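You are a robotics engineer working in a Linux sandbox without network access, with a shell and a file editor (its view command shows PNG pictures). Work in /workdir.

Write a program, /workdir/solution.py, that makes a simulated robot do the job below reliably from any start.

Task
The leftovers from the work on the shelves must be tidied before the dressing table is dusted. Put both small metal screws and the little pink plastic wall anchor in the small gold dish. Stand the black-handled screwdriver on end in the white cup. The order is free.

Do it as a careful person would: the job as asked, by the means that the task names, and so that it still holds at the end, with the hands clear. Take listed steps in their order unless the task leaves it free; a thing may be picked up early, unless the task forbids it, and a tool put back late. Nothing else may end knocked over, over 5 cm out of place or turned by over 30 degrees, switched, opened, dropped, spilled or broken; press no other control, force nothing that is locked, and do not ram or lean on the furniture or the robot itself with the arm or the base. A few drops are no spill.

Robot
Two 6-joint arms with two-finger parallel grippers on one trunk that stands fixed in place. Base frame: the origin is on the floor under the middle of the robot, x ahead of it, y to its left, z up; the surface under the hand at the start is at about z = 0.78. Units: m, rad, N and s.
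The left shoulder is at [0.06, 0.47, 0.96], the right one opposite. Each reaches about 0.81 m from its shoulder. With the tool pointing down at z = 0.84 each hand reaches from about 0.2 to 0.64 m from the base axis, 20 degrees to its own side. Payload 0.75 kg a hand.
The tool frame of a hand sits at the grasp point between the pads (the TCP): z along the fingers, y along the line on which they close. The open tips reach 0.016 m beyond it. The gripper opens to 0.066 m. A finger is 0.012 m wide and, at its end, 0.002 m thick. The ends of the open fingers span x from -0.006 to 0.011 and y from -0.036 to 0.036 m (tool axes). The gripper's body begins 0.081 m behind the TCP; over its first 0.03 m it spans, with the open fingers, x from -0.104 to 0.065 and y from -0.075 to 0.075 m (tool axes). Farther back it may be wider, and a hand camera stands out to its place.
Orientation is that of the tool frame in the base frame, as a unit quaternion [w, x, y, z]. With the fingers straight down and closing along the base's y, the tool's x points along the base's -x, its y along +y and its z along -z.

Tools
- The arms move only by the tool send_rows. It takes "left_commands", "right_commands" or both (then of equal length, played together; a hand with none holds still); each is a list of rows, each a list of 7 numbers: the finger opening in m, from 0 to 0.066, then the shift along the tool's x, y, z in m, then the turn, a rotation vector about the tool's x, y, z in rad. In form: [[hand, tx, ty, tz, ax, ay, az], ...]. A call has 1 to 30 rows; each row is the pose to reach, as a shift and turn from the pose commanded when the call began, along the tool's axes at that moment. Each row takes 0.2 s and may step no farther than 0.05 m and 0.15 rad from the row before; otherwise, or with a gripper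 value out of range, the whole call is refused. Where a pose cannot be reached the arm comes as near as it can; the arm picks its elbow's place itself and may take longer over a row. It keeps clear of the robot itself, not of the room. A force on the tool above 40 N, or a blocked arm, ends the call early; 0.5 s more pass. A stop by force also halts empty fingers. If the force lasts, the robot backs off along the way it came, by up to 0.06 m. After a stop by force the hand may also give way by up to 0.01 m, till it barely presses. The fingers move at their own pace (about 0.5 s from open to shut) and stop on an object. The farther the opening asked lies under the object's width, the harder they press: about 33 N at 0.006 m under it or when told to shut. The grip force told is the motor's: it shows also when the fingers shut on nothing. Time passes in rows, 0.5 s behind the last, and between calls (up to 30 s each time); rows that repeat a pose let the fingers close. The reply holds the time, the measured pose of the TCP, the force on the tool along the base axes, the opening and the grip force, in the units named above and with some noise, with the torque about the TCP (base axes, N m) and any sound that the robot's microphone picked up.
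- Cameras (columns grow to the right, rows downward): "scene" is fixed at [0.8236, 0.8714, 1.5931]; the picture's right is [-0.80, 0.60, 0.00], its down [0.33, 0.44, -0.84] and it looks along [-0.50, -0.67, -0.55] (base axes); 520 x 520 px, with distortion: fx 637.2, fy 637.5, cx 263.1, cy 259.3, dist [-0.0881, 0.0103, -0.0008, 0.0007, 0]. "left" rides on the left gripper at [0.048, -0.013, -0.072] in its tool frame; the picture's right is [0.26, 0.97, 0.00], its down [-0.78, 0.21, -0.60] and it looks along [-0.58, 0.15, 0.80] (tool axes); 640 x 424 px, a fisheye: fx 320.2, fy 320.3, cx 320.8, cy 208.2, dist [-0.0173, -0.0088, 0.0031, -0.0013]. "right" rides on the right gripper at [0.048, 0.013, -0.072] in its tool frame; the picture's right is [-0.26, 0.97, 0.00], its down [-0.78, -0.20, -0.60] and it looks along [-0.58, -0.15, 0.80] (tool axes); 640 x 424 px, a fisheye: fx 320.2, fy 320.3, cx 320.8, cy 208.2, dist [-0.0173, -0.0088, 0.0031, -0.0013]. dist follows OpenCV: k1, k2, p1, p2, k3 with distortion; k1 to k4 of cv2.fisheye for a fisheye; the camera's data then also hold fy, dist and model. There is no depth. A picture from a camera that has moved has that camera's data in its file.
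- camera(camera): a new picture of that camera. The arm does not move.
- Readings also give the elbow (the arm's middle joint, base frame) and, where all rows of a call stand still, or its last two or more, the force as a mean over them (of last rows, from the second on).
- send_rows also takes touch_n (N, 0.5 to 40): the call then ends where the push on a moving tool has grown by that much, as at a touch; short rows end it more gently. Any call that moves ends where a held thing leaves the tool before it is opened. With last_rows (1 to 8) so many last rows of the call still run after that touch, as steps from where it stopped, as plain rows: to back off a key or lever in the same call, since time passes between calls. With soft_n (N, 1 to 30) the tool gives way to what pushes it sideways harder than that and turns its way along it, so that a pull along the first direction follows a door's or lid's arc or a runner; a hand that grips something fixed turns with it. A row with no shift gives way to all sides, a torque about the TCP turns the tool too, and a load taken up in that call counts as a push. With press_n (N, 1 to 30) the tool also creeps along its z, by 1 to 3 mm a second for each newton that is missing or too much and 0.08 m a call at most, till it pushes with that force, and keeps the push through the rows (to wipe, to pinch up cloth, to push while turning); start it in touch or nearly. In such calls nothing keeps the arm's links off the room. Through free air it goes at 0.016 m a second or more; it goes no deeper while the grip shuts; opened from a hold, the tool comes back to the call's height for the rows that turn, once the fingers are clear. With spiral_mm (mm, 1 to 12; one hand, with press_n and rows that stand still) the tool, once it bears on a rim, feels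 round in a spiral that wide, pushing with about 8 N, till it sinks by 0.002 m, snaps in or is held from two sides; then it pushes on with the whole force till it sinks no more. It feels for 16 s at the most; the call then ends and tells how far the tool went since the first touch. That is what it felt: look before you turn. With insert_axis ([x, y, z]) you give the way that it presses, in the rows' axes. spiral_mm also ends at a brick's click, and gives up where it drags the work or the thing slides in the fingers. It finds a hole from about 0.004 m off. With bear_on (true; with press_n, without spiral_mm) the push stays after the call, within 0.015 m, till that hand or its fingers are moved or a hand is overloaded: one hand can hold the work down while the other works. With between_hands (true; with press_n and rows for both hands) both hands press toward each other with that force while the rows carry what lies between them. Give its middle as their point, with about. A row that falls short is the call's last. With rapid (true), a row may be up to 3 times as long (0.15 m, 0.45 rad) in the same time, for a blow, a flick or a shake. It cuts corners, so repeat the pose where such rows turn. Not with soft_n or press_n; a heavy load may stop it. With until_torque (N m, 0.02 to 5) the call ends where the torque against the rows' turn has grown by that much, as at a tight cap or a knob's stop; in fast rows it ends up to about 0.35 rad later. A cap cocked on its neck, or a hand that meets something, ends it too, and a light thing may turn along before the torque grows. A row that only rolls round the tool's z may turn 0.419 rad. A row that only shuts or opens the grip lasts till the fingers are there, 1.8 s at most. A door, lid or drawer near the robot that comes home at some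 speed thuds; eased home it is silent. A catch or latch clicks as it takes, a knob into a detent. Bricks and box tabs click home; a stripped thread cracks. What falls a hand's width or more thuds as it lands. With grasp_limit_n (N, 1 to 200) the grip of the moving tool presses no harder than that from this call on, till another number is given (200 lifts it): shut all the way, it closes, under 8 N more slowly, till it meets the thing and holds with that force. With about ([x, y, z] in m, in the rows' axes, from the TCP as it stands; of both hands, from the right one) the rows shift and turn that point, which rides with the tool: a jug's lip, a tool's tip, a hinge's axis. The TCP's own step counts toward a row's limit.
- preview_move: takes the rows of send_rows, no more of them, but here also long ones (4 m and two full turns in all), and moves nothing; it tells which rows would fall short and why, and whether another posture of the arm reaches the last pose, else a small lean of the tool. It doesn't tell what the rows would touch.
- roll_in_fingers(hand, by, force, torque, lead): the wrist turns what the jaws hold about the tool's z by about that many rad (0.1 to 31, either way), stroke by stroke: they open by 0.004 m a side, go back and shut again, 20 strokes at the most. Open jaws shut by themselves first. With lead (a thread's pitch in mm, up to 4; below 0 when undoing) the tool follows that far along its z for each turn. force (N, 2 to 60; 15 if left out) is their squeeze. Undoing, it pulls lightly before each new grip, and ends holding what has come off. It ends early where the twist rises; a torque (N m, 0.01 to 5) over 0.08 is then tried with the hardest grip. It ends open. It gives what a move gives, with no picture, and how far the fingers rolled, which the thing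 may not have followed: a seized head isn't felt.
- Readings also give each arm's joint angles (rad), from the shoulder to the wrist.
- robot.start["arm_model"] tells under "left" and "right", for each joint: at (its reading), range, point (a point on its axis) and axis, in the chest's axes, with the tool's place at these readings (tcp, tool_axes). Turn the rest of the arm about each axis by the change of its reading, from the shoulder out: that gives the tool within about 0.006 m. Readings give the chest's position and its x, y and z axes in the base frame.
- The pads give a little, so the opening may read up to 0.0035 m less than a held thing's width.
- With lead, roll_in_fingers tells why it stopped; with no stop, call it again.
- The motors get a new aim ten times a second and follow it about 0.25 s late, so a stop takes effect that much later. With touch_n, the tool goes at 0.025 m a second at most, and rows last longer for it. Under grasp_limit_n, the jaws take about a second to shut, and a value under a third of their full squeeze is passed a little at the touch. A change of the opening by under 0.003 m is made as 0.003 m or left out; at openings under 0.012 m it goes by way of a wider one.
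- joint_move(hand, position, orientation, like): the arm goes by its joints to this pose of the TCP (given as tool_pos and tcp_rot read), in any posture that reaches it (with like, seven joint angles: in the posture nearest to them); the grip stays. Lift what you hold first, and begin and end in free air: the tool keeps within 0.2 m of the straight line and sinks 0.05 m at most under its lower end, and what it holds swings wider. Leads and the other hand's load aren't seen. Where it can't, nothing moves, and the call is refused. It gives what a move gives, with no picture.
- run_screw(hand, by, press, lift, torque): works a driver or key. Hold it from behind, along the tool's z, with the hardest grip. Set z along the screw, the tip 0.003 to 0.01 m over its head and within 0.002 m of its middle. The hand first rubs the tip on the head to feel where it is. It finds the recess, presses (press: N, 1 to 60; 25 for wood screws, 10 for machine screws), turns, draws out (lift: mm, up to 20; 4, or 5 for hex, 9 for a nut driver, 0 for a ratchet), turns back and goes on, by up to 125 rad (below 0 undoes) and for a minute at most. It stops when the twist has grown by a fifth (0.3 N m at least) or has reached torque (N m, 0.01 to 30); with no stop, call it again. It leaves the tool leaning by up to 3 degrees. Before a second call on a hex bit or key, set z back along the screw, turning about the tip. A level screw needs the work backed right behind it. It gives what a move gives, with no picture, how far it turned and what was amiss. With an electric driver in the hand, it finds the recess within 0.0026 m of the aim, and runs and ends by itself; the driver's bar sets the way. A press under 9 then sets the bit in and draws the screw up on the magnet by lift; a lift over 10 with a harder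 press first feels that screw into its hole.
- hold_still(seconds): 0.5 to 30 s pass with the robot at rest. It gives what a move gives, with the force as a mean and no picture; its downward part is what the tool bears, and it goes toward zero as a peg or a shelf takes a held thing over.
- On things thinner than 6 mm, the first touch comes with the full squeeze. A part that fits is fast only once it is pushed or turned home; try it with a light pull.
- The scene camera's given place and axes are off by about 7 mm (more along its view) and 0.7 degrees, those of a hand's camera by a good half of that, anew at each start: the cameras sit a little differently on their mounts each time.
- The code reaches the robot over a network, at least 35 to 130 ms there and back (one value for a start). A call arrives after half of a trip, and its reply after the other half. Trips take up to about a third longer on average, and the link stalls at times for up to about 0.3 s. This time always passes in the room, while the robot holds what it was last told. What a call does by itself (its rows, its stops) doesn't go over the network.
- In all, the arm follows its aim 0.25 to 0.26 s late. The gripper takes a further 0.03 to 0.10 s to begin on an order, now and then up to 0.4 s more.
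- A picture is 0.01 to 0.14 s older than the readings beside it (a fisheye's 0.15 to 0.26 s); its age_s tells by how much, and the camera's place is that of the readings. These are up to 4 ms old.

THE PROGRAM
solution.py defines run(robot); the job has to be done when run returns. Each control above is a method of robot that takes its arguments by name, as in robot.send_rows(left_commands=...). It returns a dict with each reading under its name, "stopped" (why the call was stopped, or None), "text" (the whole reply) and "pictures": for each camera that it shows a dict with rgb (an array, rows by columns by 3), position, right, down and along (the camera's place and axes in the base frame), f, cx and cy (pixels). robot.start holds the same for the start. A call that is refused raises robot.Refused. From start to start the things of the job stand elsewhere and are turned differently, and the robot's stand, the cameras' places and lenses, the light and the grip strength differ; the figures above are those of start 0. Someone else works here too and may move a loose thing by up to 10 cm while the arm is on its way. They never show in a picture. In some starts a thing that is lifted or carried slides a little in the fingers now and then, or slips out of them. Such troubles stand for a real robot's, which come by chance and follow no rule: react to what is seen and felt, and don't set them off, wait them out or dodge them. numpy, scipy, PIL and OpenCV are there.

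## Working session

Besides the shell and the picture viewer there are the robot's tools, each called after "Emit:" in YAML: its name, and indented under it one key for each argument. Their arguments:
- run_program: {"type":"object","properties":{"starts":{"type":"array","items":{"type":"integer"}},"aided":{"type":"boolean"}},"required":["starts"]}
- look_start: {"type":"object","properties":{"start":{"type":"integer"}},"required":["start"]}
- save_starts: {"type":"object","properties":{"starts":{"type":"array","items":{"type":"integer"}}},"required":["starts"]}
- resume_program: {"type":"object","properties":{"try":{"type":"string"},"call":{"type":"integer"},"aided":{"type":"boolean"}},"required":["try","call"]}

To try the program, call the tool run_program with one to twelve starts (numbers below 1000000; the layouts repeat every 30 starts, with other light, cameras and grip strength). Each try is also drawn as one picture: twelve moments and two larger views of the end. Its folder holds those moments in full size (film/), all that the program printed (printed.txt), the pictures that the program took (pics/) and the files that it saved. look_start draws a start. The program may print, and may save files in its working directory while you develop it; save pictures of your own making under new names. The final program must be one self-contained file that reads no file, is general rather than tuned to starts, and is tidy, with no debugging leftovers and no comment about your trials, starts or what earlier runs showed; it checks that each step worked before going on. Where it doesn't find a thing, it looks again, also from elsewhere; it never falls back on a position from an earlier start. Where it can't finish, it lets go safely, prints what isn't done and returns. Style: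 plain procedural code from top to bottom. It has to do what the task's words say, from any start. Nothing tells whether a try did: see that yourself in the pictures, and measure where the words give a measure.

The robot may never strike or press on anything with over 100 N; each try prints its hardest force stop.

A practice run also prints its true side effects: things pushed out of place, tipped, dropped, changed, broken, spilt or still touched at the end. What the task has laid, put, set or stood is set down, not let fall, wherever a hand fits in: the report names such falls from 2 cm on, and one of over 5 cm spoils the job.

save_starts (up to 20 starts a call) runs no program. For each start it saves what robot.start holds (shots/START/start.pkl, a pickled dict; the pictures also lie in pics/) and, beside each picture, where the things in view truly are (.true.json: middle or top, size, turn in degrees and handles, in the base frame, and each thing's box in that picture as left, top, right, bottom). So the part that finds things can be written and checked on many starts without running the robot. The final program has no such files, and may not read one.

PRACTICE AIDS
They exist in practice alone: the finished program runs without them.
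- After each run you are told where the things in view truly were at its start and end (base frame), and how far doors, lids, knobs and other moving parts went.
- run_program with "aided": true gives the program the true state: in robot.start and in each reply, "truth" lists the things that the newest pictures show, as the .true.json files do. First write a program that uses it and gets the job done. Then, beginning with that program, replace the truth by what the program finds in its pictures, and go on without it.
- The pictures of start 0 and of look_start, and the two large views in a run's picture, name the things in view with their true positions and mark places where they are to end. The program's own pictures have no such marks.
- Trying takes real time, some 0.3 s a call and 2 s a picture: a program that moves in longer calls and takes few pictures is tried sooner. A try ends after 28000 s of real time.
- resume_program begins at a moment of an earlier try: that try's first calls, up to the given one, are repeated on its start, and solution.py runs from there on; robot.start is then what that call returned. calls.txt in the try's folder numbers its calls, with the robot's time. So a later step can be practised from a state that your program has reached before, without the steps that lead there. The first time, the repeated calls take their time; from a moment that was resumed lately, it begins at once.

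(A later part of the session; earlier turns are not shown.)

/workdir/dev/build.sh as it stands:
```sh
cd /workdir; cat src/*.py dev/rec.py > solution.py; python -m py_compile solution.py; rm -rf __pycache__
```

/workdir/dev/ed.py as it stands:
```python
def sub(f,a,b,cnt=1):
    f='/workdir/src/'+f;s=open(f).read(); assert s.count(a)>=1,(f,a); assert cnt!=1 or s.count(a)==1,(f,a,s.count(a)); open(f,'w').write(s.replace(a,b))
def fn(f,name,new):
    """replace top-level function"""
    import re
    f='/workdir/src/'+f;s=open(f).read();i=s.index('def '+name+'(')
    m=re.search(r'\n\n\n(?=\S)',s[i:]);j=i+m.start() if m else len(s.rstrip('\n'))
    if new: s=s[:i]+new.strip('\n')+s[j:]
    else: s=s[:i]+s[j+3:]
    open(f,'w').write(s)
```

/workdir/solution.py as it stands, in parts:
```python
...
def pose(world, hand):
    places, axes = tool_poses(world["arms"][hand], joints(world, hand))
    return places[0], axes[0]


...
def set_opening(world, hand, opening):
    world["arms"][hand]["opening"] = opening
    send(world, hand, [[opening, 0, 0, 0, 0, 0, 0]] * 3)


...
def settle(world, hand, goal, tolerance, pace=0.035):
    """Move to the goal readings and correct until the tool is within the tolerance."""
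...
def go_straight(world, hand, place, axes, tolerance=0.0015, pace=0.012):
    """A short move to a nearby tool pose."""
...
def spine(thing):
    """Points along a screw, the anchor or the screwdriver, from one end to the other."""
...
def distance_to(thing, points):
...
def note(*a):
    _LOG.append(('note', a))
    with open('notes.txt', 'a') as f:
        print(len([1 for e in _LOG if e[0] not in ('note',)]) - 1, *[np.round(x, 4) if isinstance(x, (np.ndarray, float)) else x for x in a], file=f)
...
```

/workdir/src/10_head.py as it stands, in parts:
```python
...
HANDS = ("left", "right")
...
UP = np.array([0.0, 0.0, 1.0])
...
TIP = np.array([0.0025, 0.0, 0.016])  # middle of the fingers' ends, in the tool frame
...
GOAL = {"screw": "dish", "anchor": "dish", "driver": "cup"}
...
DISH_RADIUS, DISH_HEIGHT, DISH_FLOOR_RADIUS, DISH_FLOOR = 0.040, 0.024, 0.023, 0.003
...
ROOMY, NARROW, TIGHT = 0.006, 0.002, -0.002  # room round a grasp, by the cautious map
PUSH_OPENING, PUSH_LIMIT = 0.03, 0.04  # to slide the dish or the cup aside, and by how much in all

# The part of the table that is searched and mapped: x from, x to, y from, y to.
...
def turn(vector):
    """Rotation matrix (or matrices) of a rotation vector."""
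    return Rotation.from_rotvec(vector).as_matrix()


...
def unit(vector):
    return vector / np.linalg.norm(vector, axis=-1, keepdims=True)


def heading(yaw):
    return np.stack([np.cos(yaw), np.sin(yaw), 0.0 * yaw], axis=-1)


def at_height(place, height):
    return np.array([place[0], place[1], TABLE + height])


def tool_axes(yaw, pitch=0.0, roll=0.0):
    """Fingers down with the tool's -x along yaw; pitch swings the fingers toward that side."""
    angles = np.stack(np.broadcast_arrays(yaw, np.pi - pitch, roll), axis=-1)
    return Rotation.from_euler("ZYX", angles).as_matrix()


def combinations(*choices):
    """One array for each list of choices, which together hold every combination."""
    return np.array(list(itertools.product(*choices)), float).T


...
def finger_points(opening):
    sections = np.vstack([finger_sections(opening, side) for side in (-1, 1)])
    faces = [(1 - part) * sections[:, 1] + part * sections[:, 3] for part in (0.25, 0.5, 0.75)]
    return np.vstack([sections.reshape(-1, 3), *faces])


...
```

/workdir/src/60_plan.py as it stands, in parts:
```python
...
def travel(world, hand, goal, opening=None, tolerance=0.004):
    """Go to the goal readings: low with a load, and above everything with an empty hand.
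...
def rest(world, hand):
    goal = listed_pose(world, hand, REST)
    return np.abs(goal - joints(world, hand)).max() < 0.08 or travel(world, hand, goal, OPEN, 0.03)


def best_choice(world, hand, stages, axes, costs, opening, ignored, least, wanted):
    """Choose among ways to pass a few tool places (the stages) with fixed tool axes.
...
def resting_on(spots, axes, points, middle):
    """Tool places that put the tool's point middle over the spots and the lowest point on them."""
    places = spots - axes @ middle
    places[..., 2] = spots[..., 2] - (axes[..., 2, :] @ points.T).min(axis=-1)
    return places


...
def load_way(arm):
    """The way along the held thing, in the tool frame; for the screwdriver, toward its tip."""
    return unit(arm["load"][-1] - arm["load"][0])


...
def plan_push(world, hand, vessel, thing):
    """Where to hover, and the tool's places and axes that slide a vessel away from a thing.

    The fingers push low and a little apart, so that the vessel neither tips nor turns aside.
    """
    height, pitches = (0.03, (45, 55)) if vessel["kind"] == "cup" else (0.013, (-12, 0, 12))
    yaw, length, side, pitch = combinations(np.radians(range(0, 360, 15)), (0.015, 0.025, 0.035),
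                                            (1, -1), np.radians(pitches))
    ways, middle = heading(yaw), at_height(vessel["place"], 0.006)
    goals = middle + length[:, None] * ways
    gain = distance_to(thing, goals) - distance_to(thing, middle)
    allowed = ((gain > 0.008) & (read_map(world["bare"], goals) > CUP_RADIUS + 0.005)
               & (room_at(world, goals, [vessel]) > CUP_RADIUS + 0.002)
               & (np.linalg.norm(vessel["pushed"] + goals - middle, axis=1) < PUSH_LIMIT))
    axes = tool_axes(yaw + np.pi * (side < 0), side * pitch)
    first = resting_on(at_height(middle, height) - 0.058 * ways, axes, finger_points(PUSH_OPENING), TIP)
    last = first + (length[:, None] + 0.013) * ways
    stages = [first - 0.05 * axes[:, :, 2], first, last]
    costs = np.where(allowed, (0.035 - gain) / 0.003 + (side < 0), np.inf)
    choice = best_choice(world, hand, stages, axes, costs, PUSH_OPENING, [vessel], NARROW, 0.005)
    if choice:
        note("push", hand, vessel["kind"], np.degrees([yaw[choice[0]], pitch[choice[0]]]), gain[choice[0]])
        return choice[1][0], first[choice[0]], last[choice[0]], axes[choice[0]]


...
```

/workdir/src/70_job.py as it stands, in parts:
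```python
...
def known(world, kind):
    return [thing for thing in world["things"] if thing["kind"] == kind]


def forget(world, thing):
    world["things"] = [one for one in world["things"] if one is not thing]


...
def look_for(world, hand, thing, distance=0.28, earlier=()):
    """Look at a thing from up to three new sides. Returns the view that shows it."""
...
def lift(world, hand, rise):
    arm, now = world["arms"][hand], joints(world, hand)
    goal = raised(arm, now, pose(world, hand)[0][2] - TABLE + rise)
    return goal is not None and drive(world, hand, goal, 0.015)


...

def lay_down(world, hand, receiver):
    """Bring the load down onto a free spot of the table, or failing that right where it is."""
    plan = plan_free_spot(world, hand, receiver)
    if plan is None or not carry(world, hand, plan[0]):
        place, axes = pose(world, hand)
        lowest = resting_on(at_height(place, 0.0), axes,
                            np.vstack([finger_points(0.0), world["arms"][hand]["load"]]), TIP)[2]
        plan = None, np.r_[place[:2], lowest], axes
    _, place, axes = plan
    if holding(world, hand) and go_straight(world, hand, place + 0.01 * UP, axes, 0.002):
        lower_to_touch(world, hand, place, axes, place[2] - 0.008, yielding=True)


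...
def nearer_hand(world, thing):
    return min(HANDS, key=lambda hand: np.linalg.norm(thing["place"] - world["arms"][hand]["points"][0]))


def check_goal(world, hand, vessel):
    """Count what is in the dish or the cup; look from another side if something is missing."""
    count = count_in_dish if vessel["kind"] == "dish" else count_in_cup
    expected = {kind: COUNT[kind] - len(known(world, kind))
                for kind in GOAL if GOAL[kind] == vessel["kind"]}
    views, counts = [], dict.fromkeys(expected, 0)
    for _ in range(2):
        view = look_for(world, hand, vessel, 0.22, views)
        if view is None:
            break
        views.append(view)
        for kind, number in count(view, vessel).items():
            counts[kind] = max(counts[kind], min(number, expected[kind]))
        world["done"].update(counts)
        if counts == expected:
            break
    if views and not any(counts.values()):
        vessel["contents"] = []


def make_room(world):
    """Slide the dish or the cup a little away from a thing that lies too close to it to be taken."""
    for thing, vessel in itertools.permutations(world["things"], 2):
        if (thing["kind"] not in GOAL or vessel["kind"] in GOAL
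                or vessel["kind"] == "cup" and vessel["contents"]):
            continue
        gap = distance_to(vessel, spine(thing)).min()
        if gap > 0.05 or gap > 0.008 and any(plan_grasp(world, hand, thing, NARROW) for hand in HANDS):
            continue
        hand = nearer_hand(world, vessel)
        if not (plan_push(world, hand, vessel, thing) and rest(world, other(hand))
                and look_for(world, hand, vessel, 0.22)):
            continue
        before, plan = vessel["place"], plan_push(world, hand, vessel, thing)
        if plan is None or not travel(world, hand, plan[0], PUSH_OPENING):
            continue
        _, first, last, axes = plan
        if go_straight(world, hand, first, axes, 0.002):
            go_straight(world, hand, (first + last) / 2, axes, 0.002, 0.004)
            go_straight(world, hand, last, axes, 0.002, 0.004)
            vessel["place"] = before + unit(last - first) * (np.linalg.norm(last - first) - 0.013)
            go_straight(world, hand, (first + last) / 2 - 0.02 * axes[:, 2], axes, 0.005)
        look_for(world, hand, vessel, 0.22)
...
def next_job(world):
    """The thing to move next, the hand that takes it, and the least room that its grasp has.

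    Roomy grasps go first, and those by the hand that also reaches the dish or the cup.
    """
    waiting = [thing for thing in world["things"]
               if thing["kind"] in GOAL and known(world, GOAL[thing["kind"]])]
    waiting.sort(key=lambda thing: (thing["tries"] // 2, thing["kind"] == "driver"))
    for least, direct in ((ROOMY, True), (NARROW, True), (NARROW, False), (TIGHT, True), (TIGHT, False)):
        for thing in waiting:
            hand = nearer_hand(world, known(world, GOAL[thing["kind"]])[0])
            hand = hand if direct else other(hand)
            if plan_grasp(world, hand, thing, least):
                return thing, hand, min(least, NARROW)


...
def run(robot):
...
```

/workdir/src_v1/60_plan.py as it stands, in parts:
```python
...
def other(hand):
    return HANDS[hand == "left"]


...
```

```bash
cd /workdir && python - <<'E'
exec(open('dev/ed.py').read())
fn('70_job.py','make_room','''
def make_room(world):
    """Free a thing that lies too close to the dish or the empty cup. Returns whether it tried."""
    movable = known(world, "dish") + [cup for cup in known(world, "cup") if not cup["contents"]]
    for thing, vessel in itertools.product(waiting(world), movable):
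        gap = distance_to(vessel, spine(thing)).min()
        if gap > 0.05 or gap > 0.008 and any(plan_grasp(world, hand, thing, NARROW) for hand in HANDS):
            continue
        hand = nearer_hand(world, vessel)
        if push_aside(world, hand, vessel, thing):
            if look_for(world, hand, thing, 0.24) is None:
                forget(world, thing)
            return True
    return False
''')
sub('70_job.py','''def lay_down(''','''def push_aside(world, hand, vessel, thing):
    """Slide the dish or the cup a little away from a thing. Returns whether it has moved."""
    if not (plan_push(world, hand, vessel, thing) and rest(world, other(hand))
            and look_for(world, hand, vessel, 0.22)):
        return False
    before, plan = vessel["place"], plan_push(world, hand, vessel, thing)
    if plan is None or not travel(world, hand, plan[0], PUSH_OPENING):
        return False
    _, first, last, axes = plan
    if go_straight(world, hand, first, axes, 0.002):
        for place in ((first + last) / 2, last):
            if not go_straight(world, hand, place, axes, 0.002, 0.004):
                break
        way = unit(last - first)
        vessel["place"] = before + way * max((pose(world, hand)[0] - first) @ way - PUSH_RUN_UP, 0.0)
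        go_straight(world, hand, (first + last) / 2 - 0.02 * axes[:, 2], axes, 0.005)
    look_for(world, hand, vessel, 0.22)
    vessel["pushed"] = vessel["pushed"] + vessel["place"] - before
    note("pushed", (vessel["place"] - before) * 1000)
    return np.linalg.norm(vessel["place"] - before) > 0.004


def lay_down(''')
sub('70_job.py','''    waiting = [thing for thing in world["things"]
               if thing["kind"] in GOAL and known(world, GOAL[thing["kind"]])]
    waiting.sort(key=lambda thing: (thing["tries"] // 2, thing["kind"] == "driver"))
''','')
sub('70_job.py','for thing in waiting:','for thing in waiting(world):')
sub('70_job.py','''def check_goal(''','''def waiting(world):
    """The things still to be moved: the small parts first, and those that gave trouble last."""
    things = [thing for thing in world["things"]
              if thing["kind"] in GOAL and known(world, GOAL[thing["kind"]])]
    return sorted(things, key=lambda thing: (thing["tries"] // 2, thing["kind"] == "driver"))


def check_goal(''')
sub('60_plan.py','''    first = resting_on(at_height(middle, height) - 0.058 * ways, axes, finger_points(PUSH_OPENING), TIP)
    last = first + (length[:, None] + 0.013) * ways
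''','''    spots = at_height(middle, height) - (DISH_RADIUS + 0.005 + PUSH_RUN_UP) * ways
    first = resting_on(spots, axes, finger_points(PUSH_OPENING), TIP)
    last = first + (length[:, None] + PUSH_RUN_UP) * ways
''')
sub('10_head.py','''PUSH_OPENING, PUSH_LIMIT = 0.03, 0.04  # to slide the dish or the cup aside, and by how much in all
''','''
# Sliding the dish or the cup aside: the opening, the way before the touch and the most in all.
PUSH_OPENING, PUSH_RUN_UP, PUSH_LIMIT = 0.03, 0.013, 0.04
''')
E
sh dev/build.sh; cat >> solution.py <<'E'
# forced: lay the driver right beside the cup
_st=stand_in_cup;_did=set()
def waiting(world,_w=waiting): return sorted(_w(world),key=lambda t:t['kind']!='driver')
def left_to_do(world): return [] if world['done']['driver'] else ['driver']
def stand_in_cup(world,hand,cup):
    if 'd' in _did: return _st(world,hand,cup)
    _did.add('d');arm=world['arms'][hand];way=load_way(arm)
    # carry to a spot clear of the cup, then swing nothing: put it down tangent, handle 6.2 cm from the cup's axis
    az,yaw=combinations(np.radians(range(0,360,15)),(np.pi/2,-np.pi/2));best=None
    R0=tool_axes(az+yaw,-np.sign(way[0])*np.arcsin(way[2]));R=np.array([turn(unit(r@way)*s*0.5)@r for r in R0 for s in(1,-1)])
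    az=np.repeat(az,2);spots=at_height(cup['place'],0.012)+0.07*heading(az);P=spots-R@arm['load'][4]
    c=best_choice(world,hand,[P+0.03*UP,P+0.012*UP],R,0*az,0.032,[],-0.003,0.01)
    note('FORCED',c is not None and np.degrees(az[c[0]]))
    travel(world,hand,c[1][0]);settle(world,hand,c[1][1],0.002);set_opening(world,hand,0.032);lift(world,hand,0.03);set_opening(world,hand,0.0);return False
_pg=plan_grasp
def plan_grasp(world,hand,thing,least):
    cup=known(world,'cup')[0]
    if 'd' in _did and not cup['pushed'].any() and 'x' not in _did:
        note('FORCED would',_pg(world,hand,thing,least) is not None);return None
    return _pg(world,hand,thing,least)
E
```

```text
(no output)
```

Emit:
run_program:
  starts: [92,93]
  aided: true

```text
start 92: the program ran to its end; ended at 406 s after 297 calls; force stops 0; side effects: none; picture: runs/016_start92/film.png
truly, at the start (base frame, m): wood screw middle [0.274, 0.058, 0.784], turned -98.0 degrees; gilt dish middle [0.311, 0.261, 0.792], turned 31.0 degrees; wood screw middle [0.486, 0.212, 0.784], turned 23.0 degrees; wall anchor middle [0.413, 0.168, 0.783], turned -138.0 degrees; screwdriver middle [0.409, -0.121, 0.79], turned -56.0 degrees; brush cup middle [0.283, -0.161, 0.833], turned -69.0 degrees; polish cap middle [0.53, 0.02, 0.821], turned 90.0 degrees; lipstick cap middle [0.54, 0.18, 0.83], turned 90.0 degrees; nail polish middle [0.53, 0.02, 0.805], turned 90.0 degrees; lipstick middle [0.54, 0.18, 0.814], turned 90.0 degrees; makeup brush middle [0.59, -0.07, 0.796], turned -180.0 degrees; makeup brush middle [0.59, -0.13, 0.796], turned 176.0 degrees; polish cap middle [0.62, 0.0, 0.821], turned 110.0 degrees; lipstick cap middle [0.59, 0.1, 0.83], turned 90.0 degrees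; middle table drawer middle [0.419, -0.001, 0.671], slid to 0.0 (shut 0.0, open 0.33); lipstick middle [0.59, 0.1, 0.814], turned 90.0 degrees
truly, at the end (base frame, m): wood screw middle [0.326, 0.259, 0.786], turned -87.0 degrees; gilt dish middle [0.313, 0.26, 0.792], turned 31.0 degrees; wood screw middle [0.302, 0.263, 0.788], turned 67.0 degrees; wall anchor middle [0.313, 0.262, 0.787], turned -103.0 degrees; screwdriver middle [0.277, -0.171, 0.861], turned 110.0 degrees; brush cup middle [0.274, -0.161, 0.833], turned -70.0 degrees
truly, parts that move: middle table drawer slides from 0 (shut) to 330 (open) mm: 0 at the start, 0 to 0 on the way, 0 at the end; soap pump slides from 0 (shut) to 13 (open) mm: -0 at the start, -0 to -0 on the way, -0 at the end; powder compact lid turns from 0 (shut) to 115 (open) degrees: -0 at the start, -0 to -0 on the way, -0 at the end

start 93: the program ran to its end; ended at 246 s after 175 calls; force stops 0; side effects: none; picture: runs/016_start93/film.png
truly, at the start (base frame, m): wood screw middle [0.351, 0.067, 0.784], turned 34.0 degrees; gilt dish middle [0.429, 0.263, 0.792], turned -21.0 degrees; wood screw middle [0.515, 0.026, 0.784], turned 95.0 degrees; wall anchor middle [0.339, 0.0, 0.783], turned -37.0 degrees; screwdriver middle [0.448, 0.039, 0.79], turned 90.0 degrees; brush cup middle [0.418, -0.127, 0.833], turned -165.0 degrees; lipstick cap middle [0.59, 0.13, 0.83], turned 90.0 degrees; polish cap middle [0.58, -0.03, 0.821], turned 90.0 degrees; lipstick middle [0.59, 0.13, 0.814], turned 90.0 degrees; nail polish middle [0.58, -0.03, 0.805], turned 90.0 degrees; lipstick cap middle [0.64, 0.05, 0.83], turned 90.0 degrees; makeup brush middle [0.64, -0.12, 0.796], turned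 -180.0 degrees; makeup brush middle [0.64, -0.18, 0.796], turned 176.0 degrees; middle table drawer middle [0.469, -0.051, 0.671], slid to 0.0 (shut 0.0, open 0.33); lipstick middle [0.64, 0.05, 0.814], turned 90.0 degrees
truly, at the end (base frame, m): wood screw middle [0.351, 0.067, 0.784], turned 34.0 degrees; gilt dish middle [0.429, 0.263, 0.792], turned -21.0 degrees; wood screw middle [0.515, 0.026, 0.784], turned 95.0 degrees; wall anchor middle [0.339, 0.0, 0.783], turned -37.0 degrees; screwdriver middle [0.393, -0.097, 0.861], turned -80.0 degrees; brush cup middle [0.397, -0.106, 0.833], turned -157.0 degrees
truly, parts that move: middle table drawer slides from 0 (shut) to 330 (open) mm: 0 at the start, 0 to 0 on the way, 0 at the end; left table drawer slides from 0 (shut) to 330 (open) mm: 0 at the start, 0 to 0 on the way, 0 at the end; soap pump slides from 0 (shut) to 13 (open) mm: -0 at the start, -0 to -0 on the way, -0 at the end
```

```bash
cd /workdir && python dev/brief.py 016 | cut -c1-430; grep -h "push " runs/016*/notes.txt
```

```text
016_start92 50 stock d5 c4 d6 s8 s8 a5 
  50 DRIVER RIGHT g0,30,0,-0.012 w0.0228 h1.00/0.18 74 FORCED 45.0 dropF 89 MOVED driver T [-3.3, -7.9] g0,30,18,-0.03 89 FORCED would True g0,30,18,-0.03 89 FORCED would True 107 pushed [-8.6278 1.0813 0. ] 
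  110 SCREW LEFT g10,0,0,0.0 w0.0027 r0.46/0.46/3 D146/0 
  151 SCREW LEFT g180,-16,0,0.0 w0.0024 r0.42/0.46/2 D276/1 
  189 ANCHOR LEFT g180,0,0,0.0 w0.006 r0.44/0.46/2 D314/170 
  225 DRIVER RIGHT g0,30,18,-0.03 233 unseen driver g0,30,18,-0.03 241 unseen driver w0.0201 h1.00/0.22 r0.28/0.28/1 h1.00/0.15 in2.6 C658 
016_start93 50 stock d7 c6 d7 s9 s7 a6 
  50 DRIVER RIGHT g0,0,9,-0.004 dz2.3 w0.0213 h1.00/0.13 86 FORCED 330.0 dropF 99 FORCED would False g0,40,-9,-0.02 99 FORCED would True 115 pushed [-21.4489 20.4303 0. ] 
  118 DRIVER RIGHT g0,30,-5,-0.012 w0.0227 h1.00/0.25 r0.42/0.42/1 h1.00/0.12 in-3.3 C679 
89 push right cup [165.  45.] 0.0105
92 push right cup [180.  45.] 0.0096
99 push right cup [135.  45.] 0.0339
102 push right cup [135.  45.] 0.0339
```

```bash
cd /workdir && rm -rf src_v2 && cp -r src src_v2 && sh dev/build.sh
```

```text
(no output)
```

Emit:
run_program:
  starts: [94,95,96,97,98,99,100,101,102,103,104,105]
  aided: true

```text
start 94: the program ran to its end; ended at 292 s after 214 calls; force stops 1, the hardest at 48 N; side effects: none; picture: runs/017_start94/film.png
truly, at the start (base frame, m): wood screw middle [0.292, 0.061, 0.784], turned 76.0 degrees; gilt dish middle [0.433, 0.255, 0.792], turned -7.0 degrees; wood screw middle [0.426, -0.024, 0.784], turned -121.0 degrees; wall anchor middle [0.359, 0.007, 0.783], turned 44.0 degrees; screwdriver middle [0.413, -0.152, 0.79], turned -80.0 degrees; brush cup middle [0.314, -0.243, 0.833], turned 154.0 degrees; polish cap middle [0.53, -0.03, 0.821], turned 90.0 degrees; lipstick cap middle [0.54, 0.13, 0.83], turned 90.0 degrees; lipstick middle [0.54, 0.13, 0.814], turned 90.0 degrees; nail polish middle [0.53, -0.03, 0.805], turned 90.0 degrees; makeup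 brush middle [0.59, -0.12, 0.796], turned -180.0 degrees; lipstick cap middle [0.59, 0.05, 0.83], turned 90.0 degrees; makeup brush middle [0.59, -0.18, 0.796], turned 176.0 degrees
truly, at the end (base frame, m): wood screw middle [0.422, 0.252, 0.788], turned 121.0 degrees; gilt dish middle [0.432, 0.256, 0.792], turned -7.0 degrees; wood screw middle [0.445, 0.258, 0.787], turned -69.0 degrees; wall anchor middle [0.432, 0.255, 0.787], turned 103.0 degrees; screwdriver middle [0.314, -0.233, 0.861], turned -95.0 degrees; brush cup middle [0.314, -0.243, 0.833], turned 154.0 degrees
truly, parts that move: middle table drawer slides from 0 (shut) to 330 (open) mm: 0 at the start, 0 to 0 on the way, 0 at the end; left table drawer slides from 0 (shut) to 330 (open) mm: 0 at the start, 0 to 0 on the way, 0 at the end; glass cleaner trigger turns from 0 (shut) to 20 (open) degrees: -0 at the start, -0 to -0 on the way, -0 at the end; soap pump slides from 0 (shut) to 13 (open) mm: -0 at the start, -0 to -0 on the way, -0 at the end; powder compact lid turns from 0 (shut) to 115 (open) degrees: -0 at the start, -0 to -0 on the way, -0 at the end

start 95: the program ran to its end; ended at 323 s after 234 calls; force stops 0; side effects: none; picture: runs/017_start95/film.png
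truly, at the start (base frame, m): wood screw middle [0.452, 0.101, 0.784], turned -143.0 degrees; gilt dish middle [0.428, 0.227, 0.792], turned -41.0 degrees; wall anchor middle [0.328, -0.096, 0.783], turned -111.0 degrees; screwdriver middle [0.269, 0.087, 0.79], turned 116.0 degrees; brush cup middle [0.422, -0.268, 0.833], turned 83.0 degrees; lipstick cap middle [0.54, 0.13, 0.83], turned 90.0 degrees; lipstick middle [0.54, 0.13, 0.814], turned 90.0 degrees; polish cap middle [0.53, -0.03, 0.821], turned 90.0 degrees; nail polish middle [0.53, -0.03, 0.805], turned 90.0 degrees; lipstick cap middle [0.59, 0.05, 0.83], turned 90.0 degrees; lipstick middle [0.59, 0.05, 0.814], turned 90.0 degrees; makeup brush middle [0.59, -0.12, 0.796], turned -180.0 degrees; makeup brush middle [0.59, -0.18, 0.796], turned 176.0 degrees; polish cap middle [0.62, -0.05, 0.821], turned 110.0 degrees
truly, at the end (base frame, m): wood screw middle [0.422, 0.237, 0.788], turned -164.0 degrees; gilt dish middle [0.425, 0.225, 0.792], turned -38.0 degrees; wood screw middle [0.428, 0.214, 0.788], turned -153.0 degrees; wall anchor middle [0.425, 0.226, 0.787], turned -150.0 degrees; screwdriver middle [0.423, -0.278, 0.861], turned 86.0 degrees; brush cup middle [0.422, -0.268, 0.833], turned 83.0 degrees; bead bracelet middle [0.283, 0.803, 0.99], turned 90.0 degrees; bead bracelet middle [0.283, 0.817, 0.99], turned 90.0 degrees
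truly, parts that move: middle table drawer slides from 0 (shut) to 330 (open) mm: 0 at the start, 0 to 0 on the way, 0 at the end; glass cleaner trigger turns from 0 (shut) to 20 (open) degrees: -0 at the start, -0 to -0 on the way, -0 at the end; soap pump slides from 0 (shut) to 13 (open) mm: -0 at the start, -0 to -0 on the way, -0 at the end; powder compact lid turns from 0 (shut) to 115 (open) degrees: -0 at the start, -0 to -0 on the way, -0 at the end

start 96: the program ran to its end; ended at 351 s after 268 calls; force stops 0; side effects: none; picture: runs/017_start96/film.png
truly, at the start (base frame, m): wood screw middle [0.418, 0.164, 0.784], turned 83.0 degrees; gilt dish middle [0.456, 0.255, 0.792], turned 84.0 degrees; wood screw middle [0.546, 0.223, 0.784], turned -40.0 degrees; wall anchor middle [0.408, 0.058, 0.783], turned -92.0 degrees; screwdriver middle [0.401, -0.109, 0.79], turned -13.0 degrees; brush cup middle [0.477, -0.227, 0.833], turned 60.0 degrees; lipstick cap middle [0.54, 0.18, 0.83], turned 90.0 degrees; lipstick middle [0.54, 0.18, 0.814], turned 90.0 degrees; polish cap middle [0.53, 0.02, 0.821], turned 90.0 degrees; lipstick cap middle [0.59, 0.1, 0.83], turned 90.0 degrees; lipstick middle [0.59, 0.1, 0.814], turned 90.0 degrees; lipstick cap middle [0.65, 0.21, 0.83], turned 90.0 degrees; nail polish middle [0.53, 0.02, 0.805], turned 90.0 degrees; makeup brush middle [0.59, -0.07, 0.796], turned -180.0 degrees; makeup brush middle [0.59, -0.13, 0.796], turned 176.0 degrees; lipstick middle [0.65, 0.21, 0.814], turned 90.0 degrees
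truly, at the end (base frame, m): wood screw middle [0.441, 0.252, 0.788], turned 104.0 degrees; gilt dish middle [0.454, 0.254, 0.792], turned 83.0 degrees; wood screw middle [0.468, 0.253, 0.788], turned -84.0 degrees; wall anchor middle [0.454, 0.253, 0.787], turned -74.0 degrees; screwdriver middle [0.472, -0.218, 0.861], turned -51.0 degrees; brush cup middle [0.477, -0.227, 0.833], turned 60.0 degrees; bead bracelet middle [0.282, 0.853, 0.99], turned 90.0 degrees
truly, parts that move: middle table drawer slides from 0 (shut) to 330 (open) mm: 0 at the start, 0 to 0 on the way, 0 at the end; soap pump slides from 0 (shut) to 13 (open) mm: -0 at the start, -0 to -0 on the way, -0 at the end; powder compact lid turns from 0 (shut) to 115 (open) degrees: -0 at the start, -0 to -0 on the way, -0 at the end

start 97: the program ran to its end; ended at 289 s after 211 calls; force stops 0; side effects: none; picture: runs/017_start97/film.png
truly, at the start (base frame, m): wood screw middle [0.274, 0.17, 0.784], turned 29.0 degrees; gilt dish middle [0.377, 0.305, 0.792], turned -30.0 degrees; wood screw middle [0.533, 0.236, 0.784], turned -139.0 degrees; wall anchor middle [0.264, 0.128, 0.783], turned 150.0 degrees; screwdriver middle [0.438, 0.083, 0.79], turned 11.0 degrees; brush cup middle [0.39, -0.28, 0.833], turned 149.0 degrees; lipstick cap middle [0.54, 0.18, 0.83], turned 90.0 degrees; polish cap middle [0.53, 0.02, 0.821], turned 90.0 degrees; lipstick middle [0.54, 0.18, 0.814], turned 90.0 degrees; nail polish middle [0.53, 0.02, 0.805], turned 90.0 degrees; lipstick cap middle [0.59, 0.1, 0.83], turned 90.0 degrees; makeup brush middle [0.59, -0.07, 0.796], turned -180.0 degrees; lipstick cap middle [0.65, 0.21, 0.83], turned 90.0 degrees;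 lipstick middle [0.59, 0.1, 0.814], turned 90.0 degrees; makeup brush middle [0.59, -0.13, 0.796], turned 176.0 degrees; polish cap middle [0.62, 0.0, 0.821], turned 110.0 degrees
truly, at the end (base frame, m): wood screw middle [0.373, 0.313, 0.787], turned 37.0 degrees; gilt dish middle [0.378, 0.305, 0.792], turned -30.0 degrees; wood screw middle [0.381, 0.296, 0.788], turned -160.0 degrees; wall anchor middle [0.378, 0.305, 0.789], turned -156.0 degrees; screwdriver middle [0.388, -0.27, 0.862], turned -79.0 degrees; brush cup middle [0.39, -0.28, 0.833], turned 149.0 degrees
truly, parts that move: middle table drawer slides from 0 (shut) to 330 (open) mm: 0 at the start, 0 to 0 on the way, 0 at the end; soap pump slides from 0 (shut) to 13 (open) mm: -0 at the start, -0 to -0 on the way, -0 at the end; powder compact lid turns from 0 (shut) to 115 (open) degrees: -0 at the start, -0 to -0 on the way, -0 at the end

start 98: the program ran to its end; ended at 295 s after 215 calls; force stops 0; side effects: none; picture: runs/017_start98/film.png
truly, at the start (base frame, m): wood screw middle [0.401, 0.005, 0.784], turned 81.0 degrees; gilt dish middle [0.476, 0.098, 0.792], turned -12.0 degrees; wood screw middle [0.443, -0.007, 0.784], turned 68.0 degrees; wall anchor middle [0.34, -0.027, 0.783], turned -35.0 degrees; screwdriver middle [0.38, -0.083, 0.79], turned -168.0 degrees; brush cup middle [0.476, -0.324, 0.833], turned -4.0 degrees; polish cap middle [0.58, -0.03, 0.821], turned 90.0 degrees; makeup brush middle [0.64, -0.18, 0.796], turned 176.0 degrees; makeup brush middle [0.64, -0.12, 0.796], turned -180.0 degrees; lipstick cap middle [0.59, 0.13, 0.83], turned 90.0 degrees; nail polish middle [0.58, -0.03, 0.805], turned 90.0 degrees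; lipstick middle [0.59, 0.13, 0.814], turned 90.0 degrees; polish cap middle [0.67, -0.05, 0.821], turned 110.0 degrees; lipstick cap middle [0.64, 0.05, 0.83], turned 90.0 degrees; lipstick middle [0.64, 0.05, 0.814], turned 90.0 degrees; nail polish middle [0.67, -0.05, 0.805], turned 110.0 degrees
truly, at the end (base frame, m): wood screw middle [0.465, 0.099, 0.788], turned 91.0 degrees; gilt dish middle [0.476, 0.098, 0.792], turned -12.0 degrees; wood screw middle [0.485, 0.097, 0.788], turned 91.0 degrees; wall anchor middle [0.476, 0.098, 0.787], turned -89.0 degrees; screwdriver middle [0.476, -0.335, 0.862], turned 93.0 degrees; brush cup middle [0.476, -0.324, 0.833], turned -4.0 degrees
truly, parts that move: middle table drawer slides from 0 (shut) to 330 (open) mm: 0 at the start, 0 to 0 on the way, 0 at the end; soap pump slides from 0 (shut) to 13 (open) mm: -0 at the start, -0 to -0 on the way, -0 at the end

start 99: the program ran to its end; ended at 288 s after 197 calls; force stops 0; side effects: none; picture: runs/017_start99/film.png
truly, at the start (base frame, m): wood screw middle [0.377, 0.156, 0.784], turned -104.0 degrees; gilt dish middle [0.401, 0.272, 0.792], turned 114.0 degrees; wood screw middle [0.425, 0.184, 0.784], turned 107.0 degrees; wall anchor middle [0.319, -0.072, 0.783], turned -131.0 degrees; screwdriver middle [0.425, -0.155, 0.79], turned 89.0 degrees; brush cup middle [0.287, -0.29, 0.833], turned 55.0 degrees; lipstick cap middle [0.54, 0.08, 0.83], turned 90.0 degrees; lipstick middle [0.54, 0.08, 0.814], turned 90.0 degrees; polish cap middle [0.53, -0.08, 0.821], turned 90.0 degrees; lipstick cap middle [0.59, 0.0, 0.83], turned 90.0 degrees; nail polish middle [0.53, -0.08, 0.805], turned 90.0 degrees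; lipstick middle [0.59, 0.0, 0.814], turned 90.0 degrees; makeup brush middle [0.59, -0.17, 0.796], turned -180.0 degrees; lipstick cap middle [0.65, 0.11, 0.83], turned 90.0 degrees
truly, at the end (base frame, m): wood screw middle [0.413, 0.268, 0.788], turned -103.0 degrees; gilt dish middle [0.401, 0.272, 0.792], turned 114.0 degrees; wood screw middle [0.389, 0.274, 0.788], turned 89.0 degrees; wall anchor middle [0.401, 0.271, 0.787], turned -105.0 degrees; screwdriver middle [0.287, -0.3, 0.861], turned 91.0 degrees; brush cup middle [0.287, -0.29, 0.833], turned 55.0 degrees
truly, parts that move: middle table drawer slides from 0 (shut) to 330 (open) mm: 0 at the start, 0 to 0 on the way, 0 at the end; left table drawer slides from 0 (shut) to 330 (open) mm: 0 at the start, 0 to 0 on the way, 0 at the end; soap pump slides from 0 (shut) to 13 (open) mm: -0 at the start, -0 to -0 on the way, -0 at the end; powder compact lid turns from 0 (shut) to 115 (open) degrees: -0 at the start, -0 to -0 on the way, -0 at the end

start 100: the program ran to its end; ended at 306 s after 226 calls; force stops 0; side effects: none; picture: runs/017_start100/film.png
truly, at the start (base frame, m): wood screw middle [0.367, 0.028, 0.784], turned 10.0 degrees; gilt dish middle [0.282, 0.256, 0.792], turned -94.0 degrees; wood screw middle [0.485, 0.132, 0.784], turned 61.0 degrees; wall anchor middle [0.263, 0.037, 0.783], turned -125.0 degrees; screwdriver middle [0.4, -0.095, 0.79], turned 17.0 degrees; brush cup middle [0.351, -0.29, 0.833], turned -165.0 degrees; polish cap middle [0.53, -0.08, 0.821], turned 90.0 degrees; nail polish middle [0.53, -0.08, 0.805], turned 90.0 degrees; lipstick cap middle [0.54, 0.08, 0.83], turned 90.0 degrees; lipstick middle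 [0.54, 0.08, 0.814], turned 90.0 degrees; makeup brush middle [0.59, -0.17, 0.796], turned -180.0 degrees; lipstick cap middle [0.59, 0.0, 0.83], turned 90.0 degrees; polish cap middle [0.62, -0.1, 0.821], turned 110.0 degrees; makeup brush middle [0.59, -0.23, 0.796], turned 176.0 degrees; middle table drawer middle [0.419, -0.101, 0.671], slid to 0.0 (shut 0.0, open 0.33); lipstick middle [0.59, 0.0, 0.814], turned 90.0 degrees
truly, at the end (base frame, m): wood screw middle [0.29, 0.248, 0.788], turned 30.0 degrees; gilt dish middle [0.283, 0.256, 0.792], turned -94.0 degrees; wood screw middle [0.28, 0.267, 0.788], turned 13.0 degrees; wall anchor middle [0.283, 0.256, 0.787], turned -167.0 degrees; screwdriver middle [0.351, -0.28, 0.861], turned -92.0 degrees; brush cup middle [0.351, -0.29, 0.833], turned -165.0 degrees
truly, parts that move: middle table drawer slides from 0 (shut) to 330 (open) mm: 0 at the start, 0 to 0 on the way, 0 at the end; soap pump slides from 0 (shut) to 13 (open) mm: -0 at the start, -0 to -0 on the way, -0 at the end; powder compact lid turns from 0 (shut) to 115 (open) degrees: -0 at the start, -0 to -0 on the way, -0 at the end

start 101: the program ran to its end; ended at 351 s after 268 calls; force stops 0; side effects: none; picture: runs/017_start101/film.png
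truly, at the start (base frame, m): wood screw middle [0.441, 0.067, 0.784], turned 72.0 degrees; gilt dish middle [0.405, 0.221, 0.792], turned 13.0 degrees; wood screw middle [0.48, 0.019, 0.784], turned 162.0 degrees; wall anchor middle [0.452, -0.061, 0.783], turned 101.0 degrees; screwdriver middle [0.351, 0.015, 0.79], turned 129.0 degrees; brush cup middle [0.283, -0.195, 0.833], turned -36.0 degrees; lipstick cap middle [0.54, 0.08, 0.83], turned 90.0 degrees; polish cap middle [0.53, -0.08, 0.821], turned 90.0 degrees; lipstick middle [0.54, 0.08, 0.814], turned 90.0 degrees; nail polish middle [0.53, -0.08, 0.805], turned 90.0 degrees; lipstick cap middle [0.59, 0.0, 0.83], turned 90.0 degrees; makeup brush middle [0.59, -0.17, 0.796], turned -180.0 degrees; lipstick cap middle [0.65, 0.11, 0.83], turned 90.0 degrees; makeup brush middle [0.59, -0.23, 0.796], turned 176.0 degrees; lipstick middle [0.59, 0.0, 0.814], turned 90.0 degrees; polish cap middle [0.62, -0.1, 0.821], turned 110.0 degrees
truly, at the end (base frame, m): wood screw middle [0.397, 0.229, 0.788], turned 46.0 degrees; gilt dish middle [0.405, 0.221, 0.792], turned 13.0 degrees; wood screw middle [0.412, 0.211, 0.788], turned -138.0 degrees; wall anchor middle [0.407, 0.222, 0.787], turned 44.0 degrees; screwdriver middle [0.284, -0.205, 0.861], turned 105.0 degrees; brush cup middle [0.283, -0.195, 0.833], turned -36.0 degrees; cotton scrap middle [0.569, 0.52, 0.784], turned 90.0 degrees
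truly, parts that move: middle table drawer slides from 0 (shut) to 330 (open) mm: 0 at the start, 0 to 0 on the way, 0 at the end; left table drawer slides from 0 (shut) to 330 (open) mm: 0 at the start, 0 to 0 on the way, 0 at the end; soap pump slides from 0 (shut) to 13 (open) mm: -0 at the start, -0 to -0 on the way, -0 at the end; powder compact lid turns from 0 (shut) to 115 (open) degrees: -0 at the start, -0 to -0 on the way, -0 at the end

start 102: the program ran to its end; ended at 311 s after 219 calls; force stops 0; side effects: none; picture: runs/017_start102/film.png
truly, at the start (base frame, m): wood screw middle [0.299, 0.092, 0.784], turned 89.0 degrees; gilt dish middle [0.305, 0.224, 0.792], turned 131.0 degrees; wood screw middle [0.495, 0.074, 0.784], turned -157.0 degrees; wall anchor middle [0.348, -0.037, 0.783], turned -65.0 degrees; screwdriver middle [0.429, 0.071, 0.79], turned 80.0 degrees; brush cup middle [0.383, -0.167, 0.833], turned 98.0 degrees; lipstick cap middle [0.54, 0.18, 0.83], turned 90.0 degrees; polish cap middle [0.53, 0.02, 0.821], turned 90.0 degrees; lipstick middle [0.54, 0.18, 0.814], turned 90.0 degrees; nail polish middle [0.53, 0.02, 0.805], turned 90.0 degrees; makeup brush middle [0.59, -0.07, 0.796], turned -180.0 degrees; lipstick cap middle [0.59, 0.1, 0.83], turned 90.0 degrees; makeup brush middle [0.59, -0.13, 0.796], turned 176.0 degrees; lipstick middle [0.59, 0.1, 0.814], turned 90.0 degrees; polish cap middle [0.62, 0.0, 0.821], turned 110.0 degrees; middle table drawer middle [0.419, -0.001, 0.671], slid to 0.0 (shut 0.0, open 0.33)
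truly, at the end (base frame, m): wood screw middle [0.294, 0.224, 0.788], turned 93.0 degrees; gilt dish middle [0.305, 0.224, 0.792], turned 131.0 degrees; wood screw middle [0.315, 0.222, 0.788], turned -105.0 degrees; wall anchor middle [0.306, 0.223, 0.787], turned 74.0 degrees; screwdriver middle [0.384, -0.178, 0.862], turned 111.0 degrees; brush cup middle [0.383, -0.167, 0.833], turned 98.0 degrees
truly, parts that move: middle table drawer slides from 0 (shut) to 330 (open) mm: 0 at the start, 0 to 0 on the way, 0 at the end; soap pump slides from 0 (shut) to 13 (open) mm: -0 at the start, -0 to -0 on the way, -0 at the end; powder compact lid turns from 0 (shut) to 115 (open) degrees: -0 at the start, -0 to -0 on the way, -0 at the end

start 103: the program ran to its end; ended at 333 s after 235 calls; force stops 0; side effects: none; picture: runs/017_start103/film.png
truly, at the start (base frame, m): wood screw middle [0.289, 0.161, 0.784], turned 37.0 degrees; gilt dish middle [0.323, 0.292, 0.792], turned -75.0 degrees; wood screw middle [0.504, 0.102, 0.784], turned 3.0 degrees; wall anchor middle [0.303, 0.118, 0.783], turned -116.0 degrees; screwdriver middle [0.362, -0.001, 0.79], turned 164.0 degrees; brush cup middle [0.277, -0.2, 0.833], turned -42.0 degrees; lipstick cap middle [0.54, 0.18, 0.83], turned 90.0 degrees; polish cap middle [0.53, 0.02, 0.821], turned 90.0 degrees; lipstick middle [0.54, 0.18, 0.814], turned 90.0 degrees; microfiber cloth middle [0.625, 0.39, 0.791], its own corners [[0.693, 0.282, 0.783], [0.713, 0.514, 0.784], [0.533, 0.501, 0.783], [0.554, 0.264, 0.785]], 69% lying open; nail polish middle [0.53, 0.02, 0.805], turned 90.0 degrees; lipstick cap middle [0.59, 0.1, 0.83], turned 90.0 degrees; glass cleaner trigger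 middle [0.803, 0.37, 1.005], turned to -0.0 degrees (shut 0.0, open 20.0); makeup brush middle [0.59, -0.07, 0.796], turned -180.0 degrees; makeup brush middle [0.59, -0.13, 0.796], turned 176.0 degrees; lipstick middle [0.59, 0.1, 0.814], turned 90.0 degrees
truly, at the end (base frame, m): wood screw middle [0.311, 0.297, 0.788], turned 78.0 degrees; gilt dish middle [0.323, 0.292, 0.792], turned -75.0 degrees; wood screw middle [0.333, 0.29, 0.788], turned 74.0 degrees; wall anchor middle [0.325, 0.293, 0.787], turned -102.0 degrees; screwdriver middle [0.279, -0.19, 0.861], turned -86.0 degrees; brush cup middle [0.277, -0.2, 0.833], turned -42.0 degrees
truly, parts that move: glass cleaner trigger turns from 0 (shut) to 20 (open) degrees: -0 at the start, -0 to -0 on the way, -0 at the end; middle table drawer slides from 0 (shut) to 330 (open) mm: 0 at the start, 0 to 0 on the way, 0 at the end; powder compact lid turns from 0 (shut) to 115 (open) degrees: -0 at the start, -0 to -0 on the way, -0 at the end; soap pump slides from 0 (shut) to 13 (open) mm: -0 at the start, -0 to -0 on the way, -0 at the end

start 104: the program ran to its end; ended at 358 s after 273 calls; force stops 0; side effects: none; picture: runs/017_start104/film.png
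truly, at the start (base frame, m): wood screw middle [0.356, 0.009, 0.784], turned 40.0 degrees; gilt dish middle [0.448, 0.222, 0.792], turned 125.0 degrees; wood screw middle [0.497, 0.01, 0.784], turned 170.0 degrees; wall anchor middle [0.442, 0.024, 0.783], turned 148.0 degrees; screwdriver middle [0.405, -0.049, 0.79], turned -170.0 degrees; brush cup middle [0.376, -0.239, 0.833], turned 116.0 degrees; polish cap middle [0.53, -0.03, 0.821], turned 90.0 degrees; lipstick cap middle [0.54, 0.13, 0.83], turned 90.0 degrees; nail polish middle [0.53, -0.03, 0.805], turned 90.0 degrees; lipstick middle [0.54, 0.13, 0.814], turned 90.0 degrees; makeup brush middle [0.59, -0.12, 0.796], turned -180.0 degrees; makeup brush middle [0.59, -0.18, 0.796], turned 176.0 degrees; lipstick cap middle [0.59, 0.05, 0.83], turned 90.0 degrees; polish cap middle [0.62, -0.05, 0.821], turned 110.0 degrees; lipstick middle [0.59, 0.05, 0.814], turned 90.0 degrees; middle table drawer middle [0.419, -0.051, 0.671], slid to 0.0 (shut 0.0, open 0.33)
truly, at the end (base frame, m): wood screw middle [0.442, 0.23, 0.788], turned 46.0 degrees; gilt dish middle [0.448, 0.222, 0.792], turned 125.0 degrees; wood screw middle [0.455, 0.211, 0.788], turned -151.0 degrees; wall anchor middle [0.448, 0.222, 0.787], turned -150.0 degrees; screwdriver middle [0.38, -0.248, 0.861], turned 116.0 degrees; brush cup middle [0.376, -0.239, 0.833], turned 116.0 degrees
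truly, parts that move: middle table drawer slides from 0 (shut) to 330 (open) mm: 0 at the start, 0 to 0 on the way, 0 at the end; soap pump slides from 0 (shut) to 13 (open) mm: -0 at the start, -0 to -0 on the way, -0 at the end; powder compact lid turns from 0 (shut) to 115 (open) degrees: -0 at the start, -0 to -0 on the way, -0 at the end

start 105: the program ran to its end; ended at 301 s after 226 calls; force stops 0; side effects: none; picture: runs/017_start105/film.png
truly, at the start (base frame, m): wood screw middle [0.322, -0.055, 0.784], turned -81.0 degrees; gilt dish middle [0.392, 0.294, 0.792], turned -119.0 degrees; wood screw middle [0.467, 0.148, 0.784], turned -133.0 degrees; wall anchor middle [0.366, -0.106, 0.783], turned -35.0 degrees; screwdriver middle [0.331, 0.099, 0.79], turned 119.0 degrees; brush cup middle [0.311, -0.231, 0.833], turned -91.0 degrees; polish cap middle [0.53, -0.03, 0.821], turned 90.0 degrees; nail polish middle [0.53, -0.03, 0.805], turned 90.0 degrees; makeup brush middle [0.59, -0.12, 0.796], turned -180.0 degrees; lipstick cap middle [0.54, 0.13, 0.83], turned 90.0 degrees; makeup brush middle [0.59, -0.18, 0.796], turned 176.0 degrees; polish cap middle [0.62, -0.05, 0.821], turned 110.0 degrees; lipstick middle [0.54, 0.13, 0.814], turned 90.0 degrees; lipstick cap middle [0.59, 0.05, 0.83], turned 90.0 degrees; middle table drawer middle [0.419, -0.051, 0.671], slid to 0.0 (shut 0.0, open 0.33); lipstick middle [0.59, 0.05, 0.814], turned 90.0 degrees
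truly, at the end (base frame, m): wood screw middle [0.402, 0.292, 0.788], turned -100.0 degrees; gilt dish middle [0.392, 0.294, 0.792], turned -119.0 degrees; wood screw middle [0.381, 0.293, 0.788], turned -91.0 degrees; wall anchor middle [0.39, 0.293, 0.787], turned 75.0 degrees; screwdriver middle [0.312, -0.241, 0.861], turned 90.0 degrees; brush cup middle [0.311, -0.231, 0.833], turned -91.0 degrees
truly, parts that move: middle table drawer slides from 0 (shut) to 330 (open) mm: 0 at the start, 0 to 0 on the way, 0 at the end; glass cleaner trigger turns from 0 (shut) to 20 (open) degrees: -0 at the start, -0 to -0 on the way, -0 at the end; soap pump slides from 0 (shut) to 13 (open) mm: -0 at the start, -0 to -0 on the way, -0 at the end; powder compact lid turns from 0 (shut) to 115 (open) degrees: -0 at the start, -0 to -0 on the way, -0 at the end
```

```bash
cd /workdir && cat > dev/odd.py <<'E'
import sys,subprocess,re
out=subprocess.run(['python','/workdir/dev/brief.py']+sys.argv[1:],capture_output=True,text=True).stdout
for l in out.splitlines():
    if not l.startswith(' '): print('\n'+l.strip()[:60],end='');continue
    if re.search(r'MOVED|SLIP|STOP|drop|unseen|stock|pushed|route|settled|Not|w0\.0 |Error|D\d+/\d+ D|C\d+ C',l): print('\n  '+l.strip()[:330],end='')
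print()
E
python dev/odd.py 017
```

```text
017_start100 50 stock d5 c5 d4 s8 s8 a8
017_start101 50 stock d6 c4 d7 s9 s8 a10
  89 SCREW LEFT g0,0,0,0.0 dz4.0 w0.0
  145 ANCHOR LEFT g180,-24,0,0.0 dz8.2 w0.0
017_start102 50 stock d6 c4 d7 s11 s8 a7
017_start103 50 stock d7 c3 d8 s11 s7 a8
  170 DRIVER RIGHT g0,5,5,-0.012 180 MOVED driver T [-6.2, 1.1] dz3.6 w0.0228 h1.00/0.19 r0.54/0.54/1 h1.00/0.13 in-3.7 C616
017_start104 50 stock d9 c4 d8 s10 s6 a7
  50 SCREW LEFT g0,24,0,0.0 w0.0
  79 SCREW LEFT g0,24,0,0.0 85 unseen screw 90 MOVED screw T [66.5, 25.7] g0,32,0,-0.005 w0.0024 r0.00/0.15/0 D139/17
017_start105 50 stock d8 c4 d7 s10 s7 a4
017_start94 50 stock d7 c2 d3 s10 s8 a7
  85 SCREW LEFT g180,16,-5,0.0 105 STOP hand): the force on the tool p w0.0107 r0.40/0.40/0 D288/0
017_start95 50 stock d8 c6 d7 s8 s7 a6
  129 ANCHOR LEFT g180,-24,0,0.0 w0.0059 r0.50/0.54/1 D307/220 D277/197
017_start96 50 stock d7 c8 d5 s6 s4 a8
  102 SCREW LEFT g180,0,0,0.0 w0.0
  124 SCREW LEFT g180,0,0,0.0 129 unseen screw 133 unseen screw 136 MOVED screw T [-81.7, 37.4] g180,0,0,0.0 w0.0024 r0.43/0.43/2 D286/9
017_start97 50 stock d9 c4 d7 s7 s7 a7
017_start98 50 stock d12 c6 d7 s7 s7 a6
  50 SCREW LEFT g180,8,0,0.0 dz-2.9 w0.0024 r0.38/0.38/1 D139/42 D180/17
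017_start99 50 stock d8 c3 d3 s5 s4 a9
  150 DRIVER RIGHT g0,30,0,-0.012 158 MOVED driver T [-0.5, 6.5] dz3.1 w0.0229 h1.00/0.38 r0.31/0.31/1 h1.00/0.19 in-4.0 C616
```

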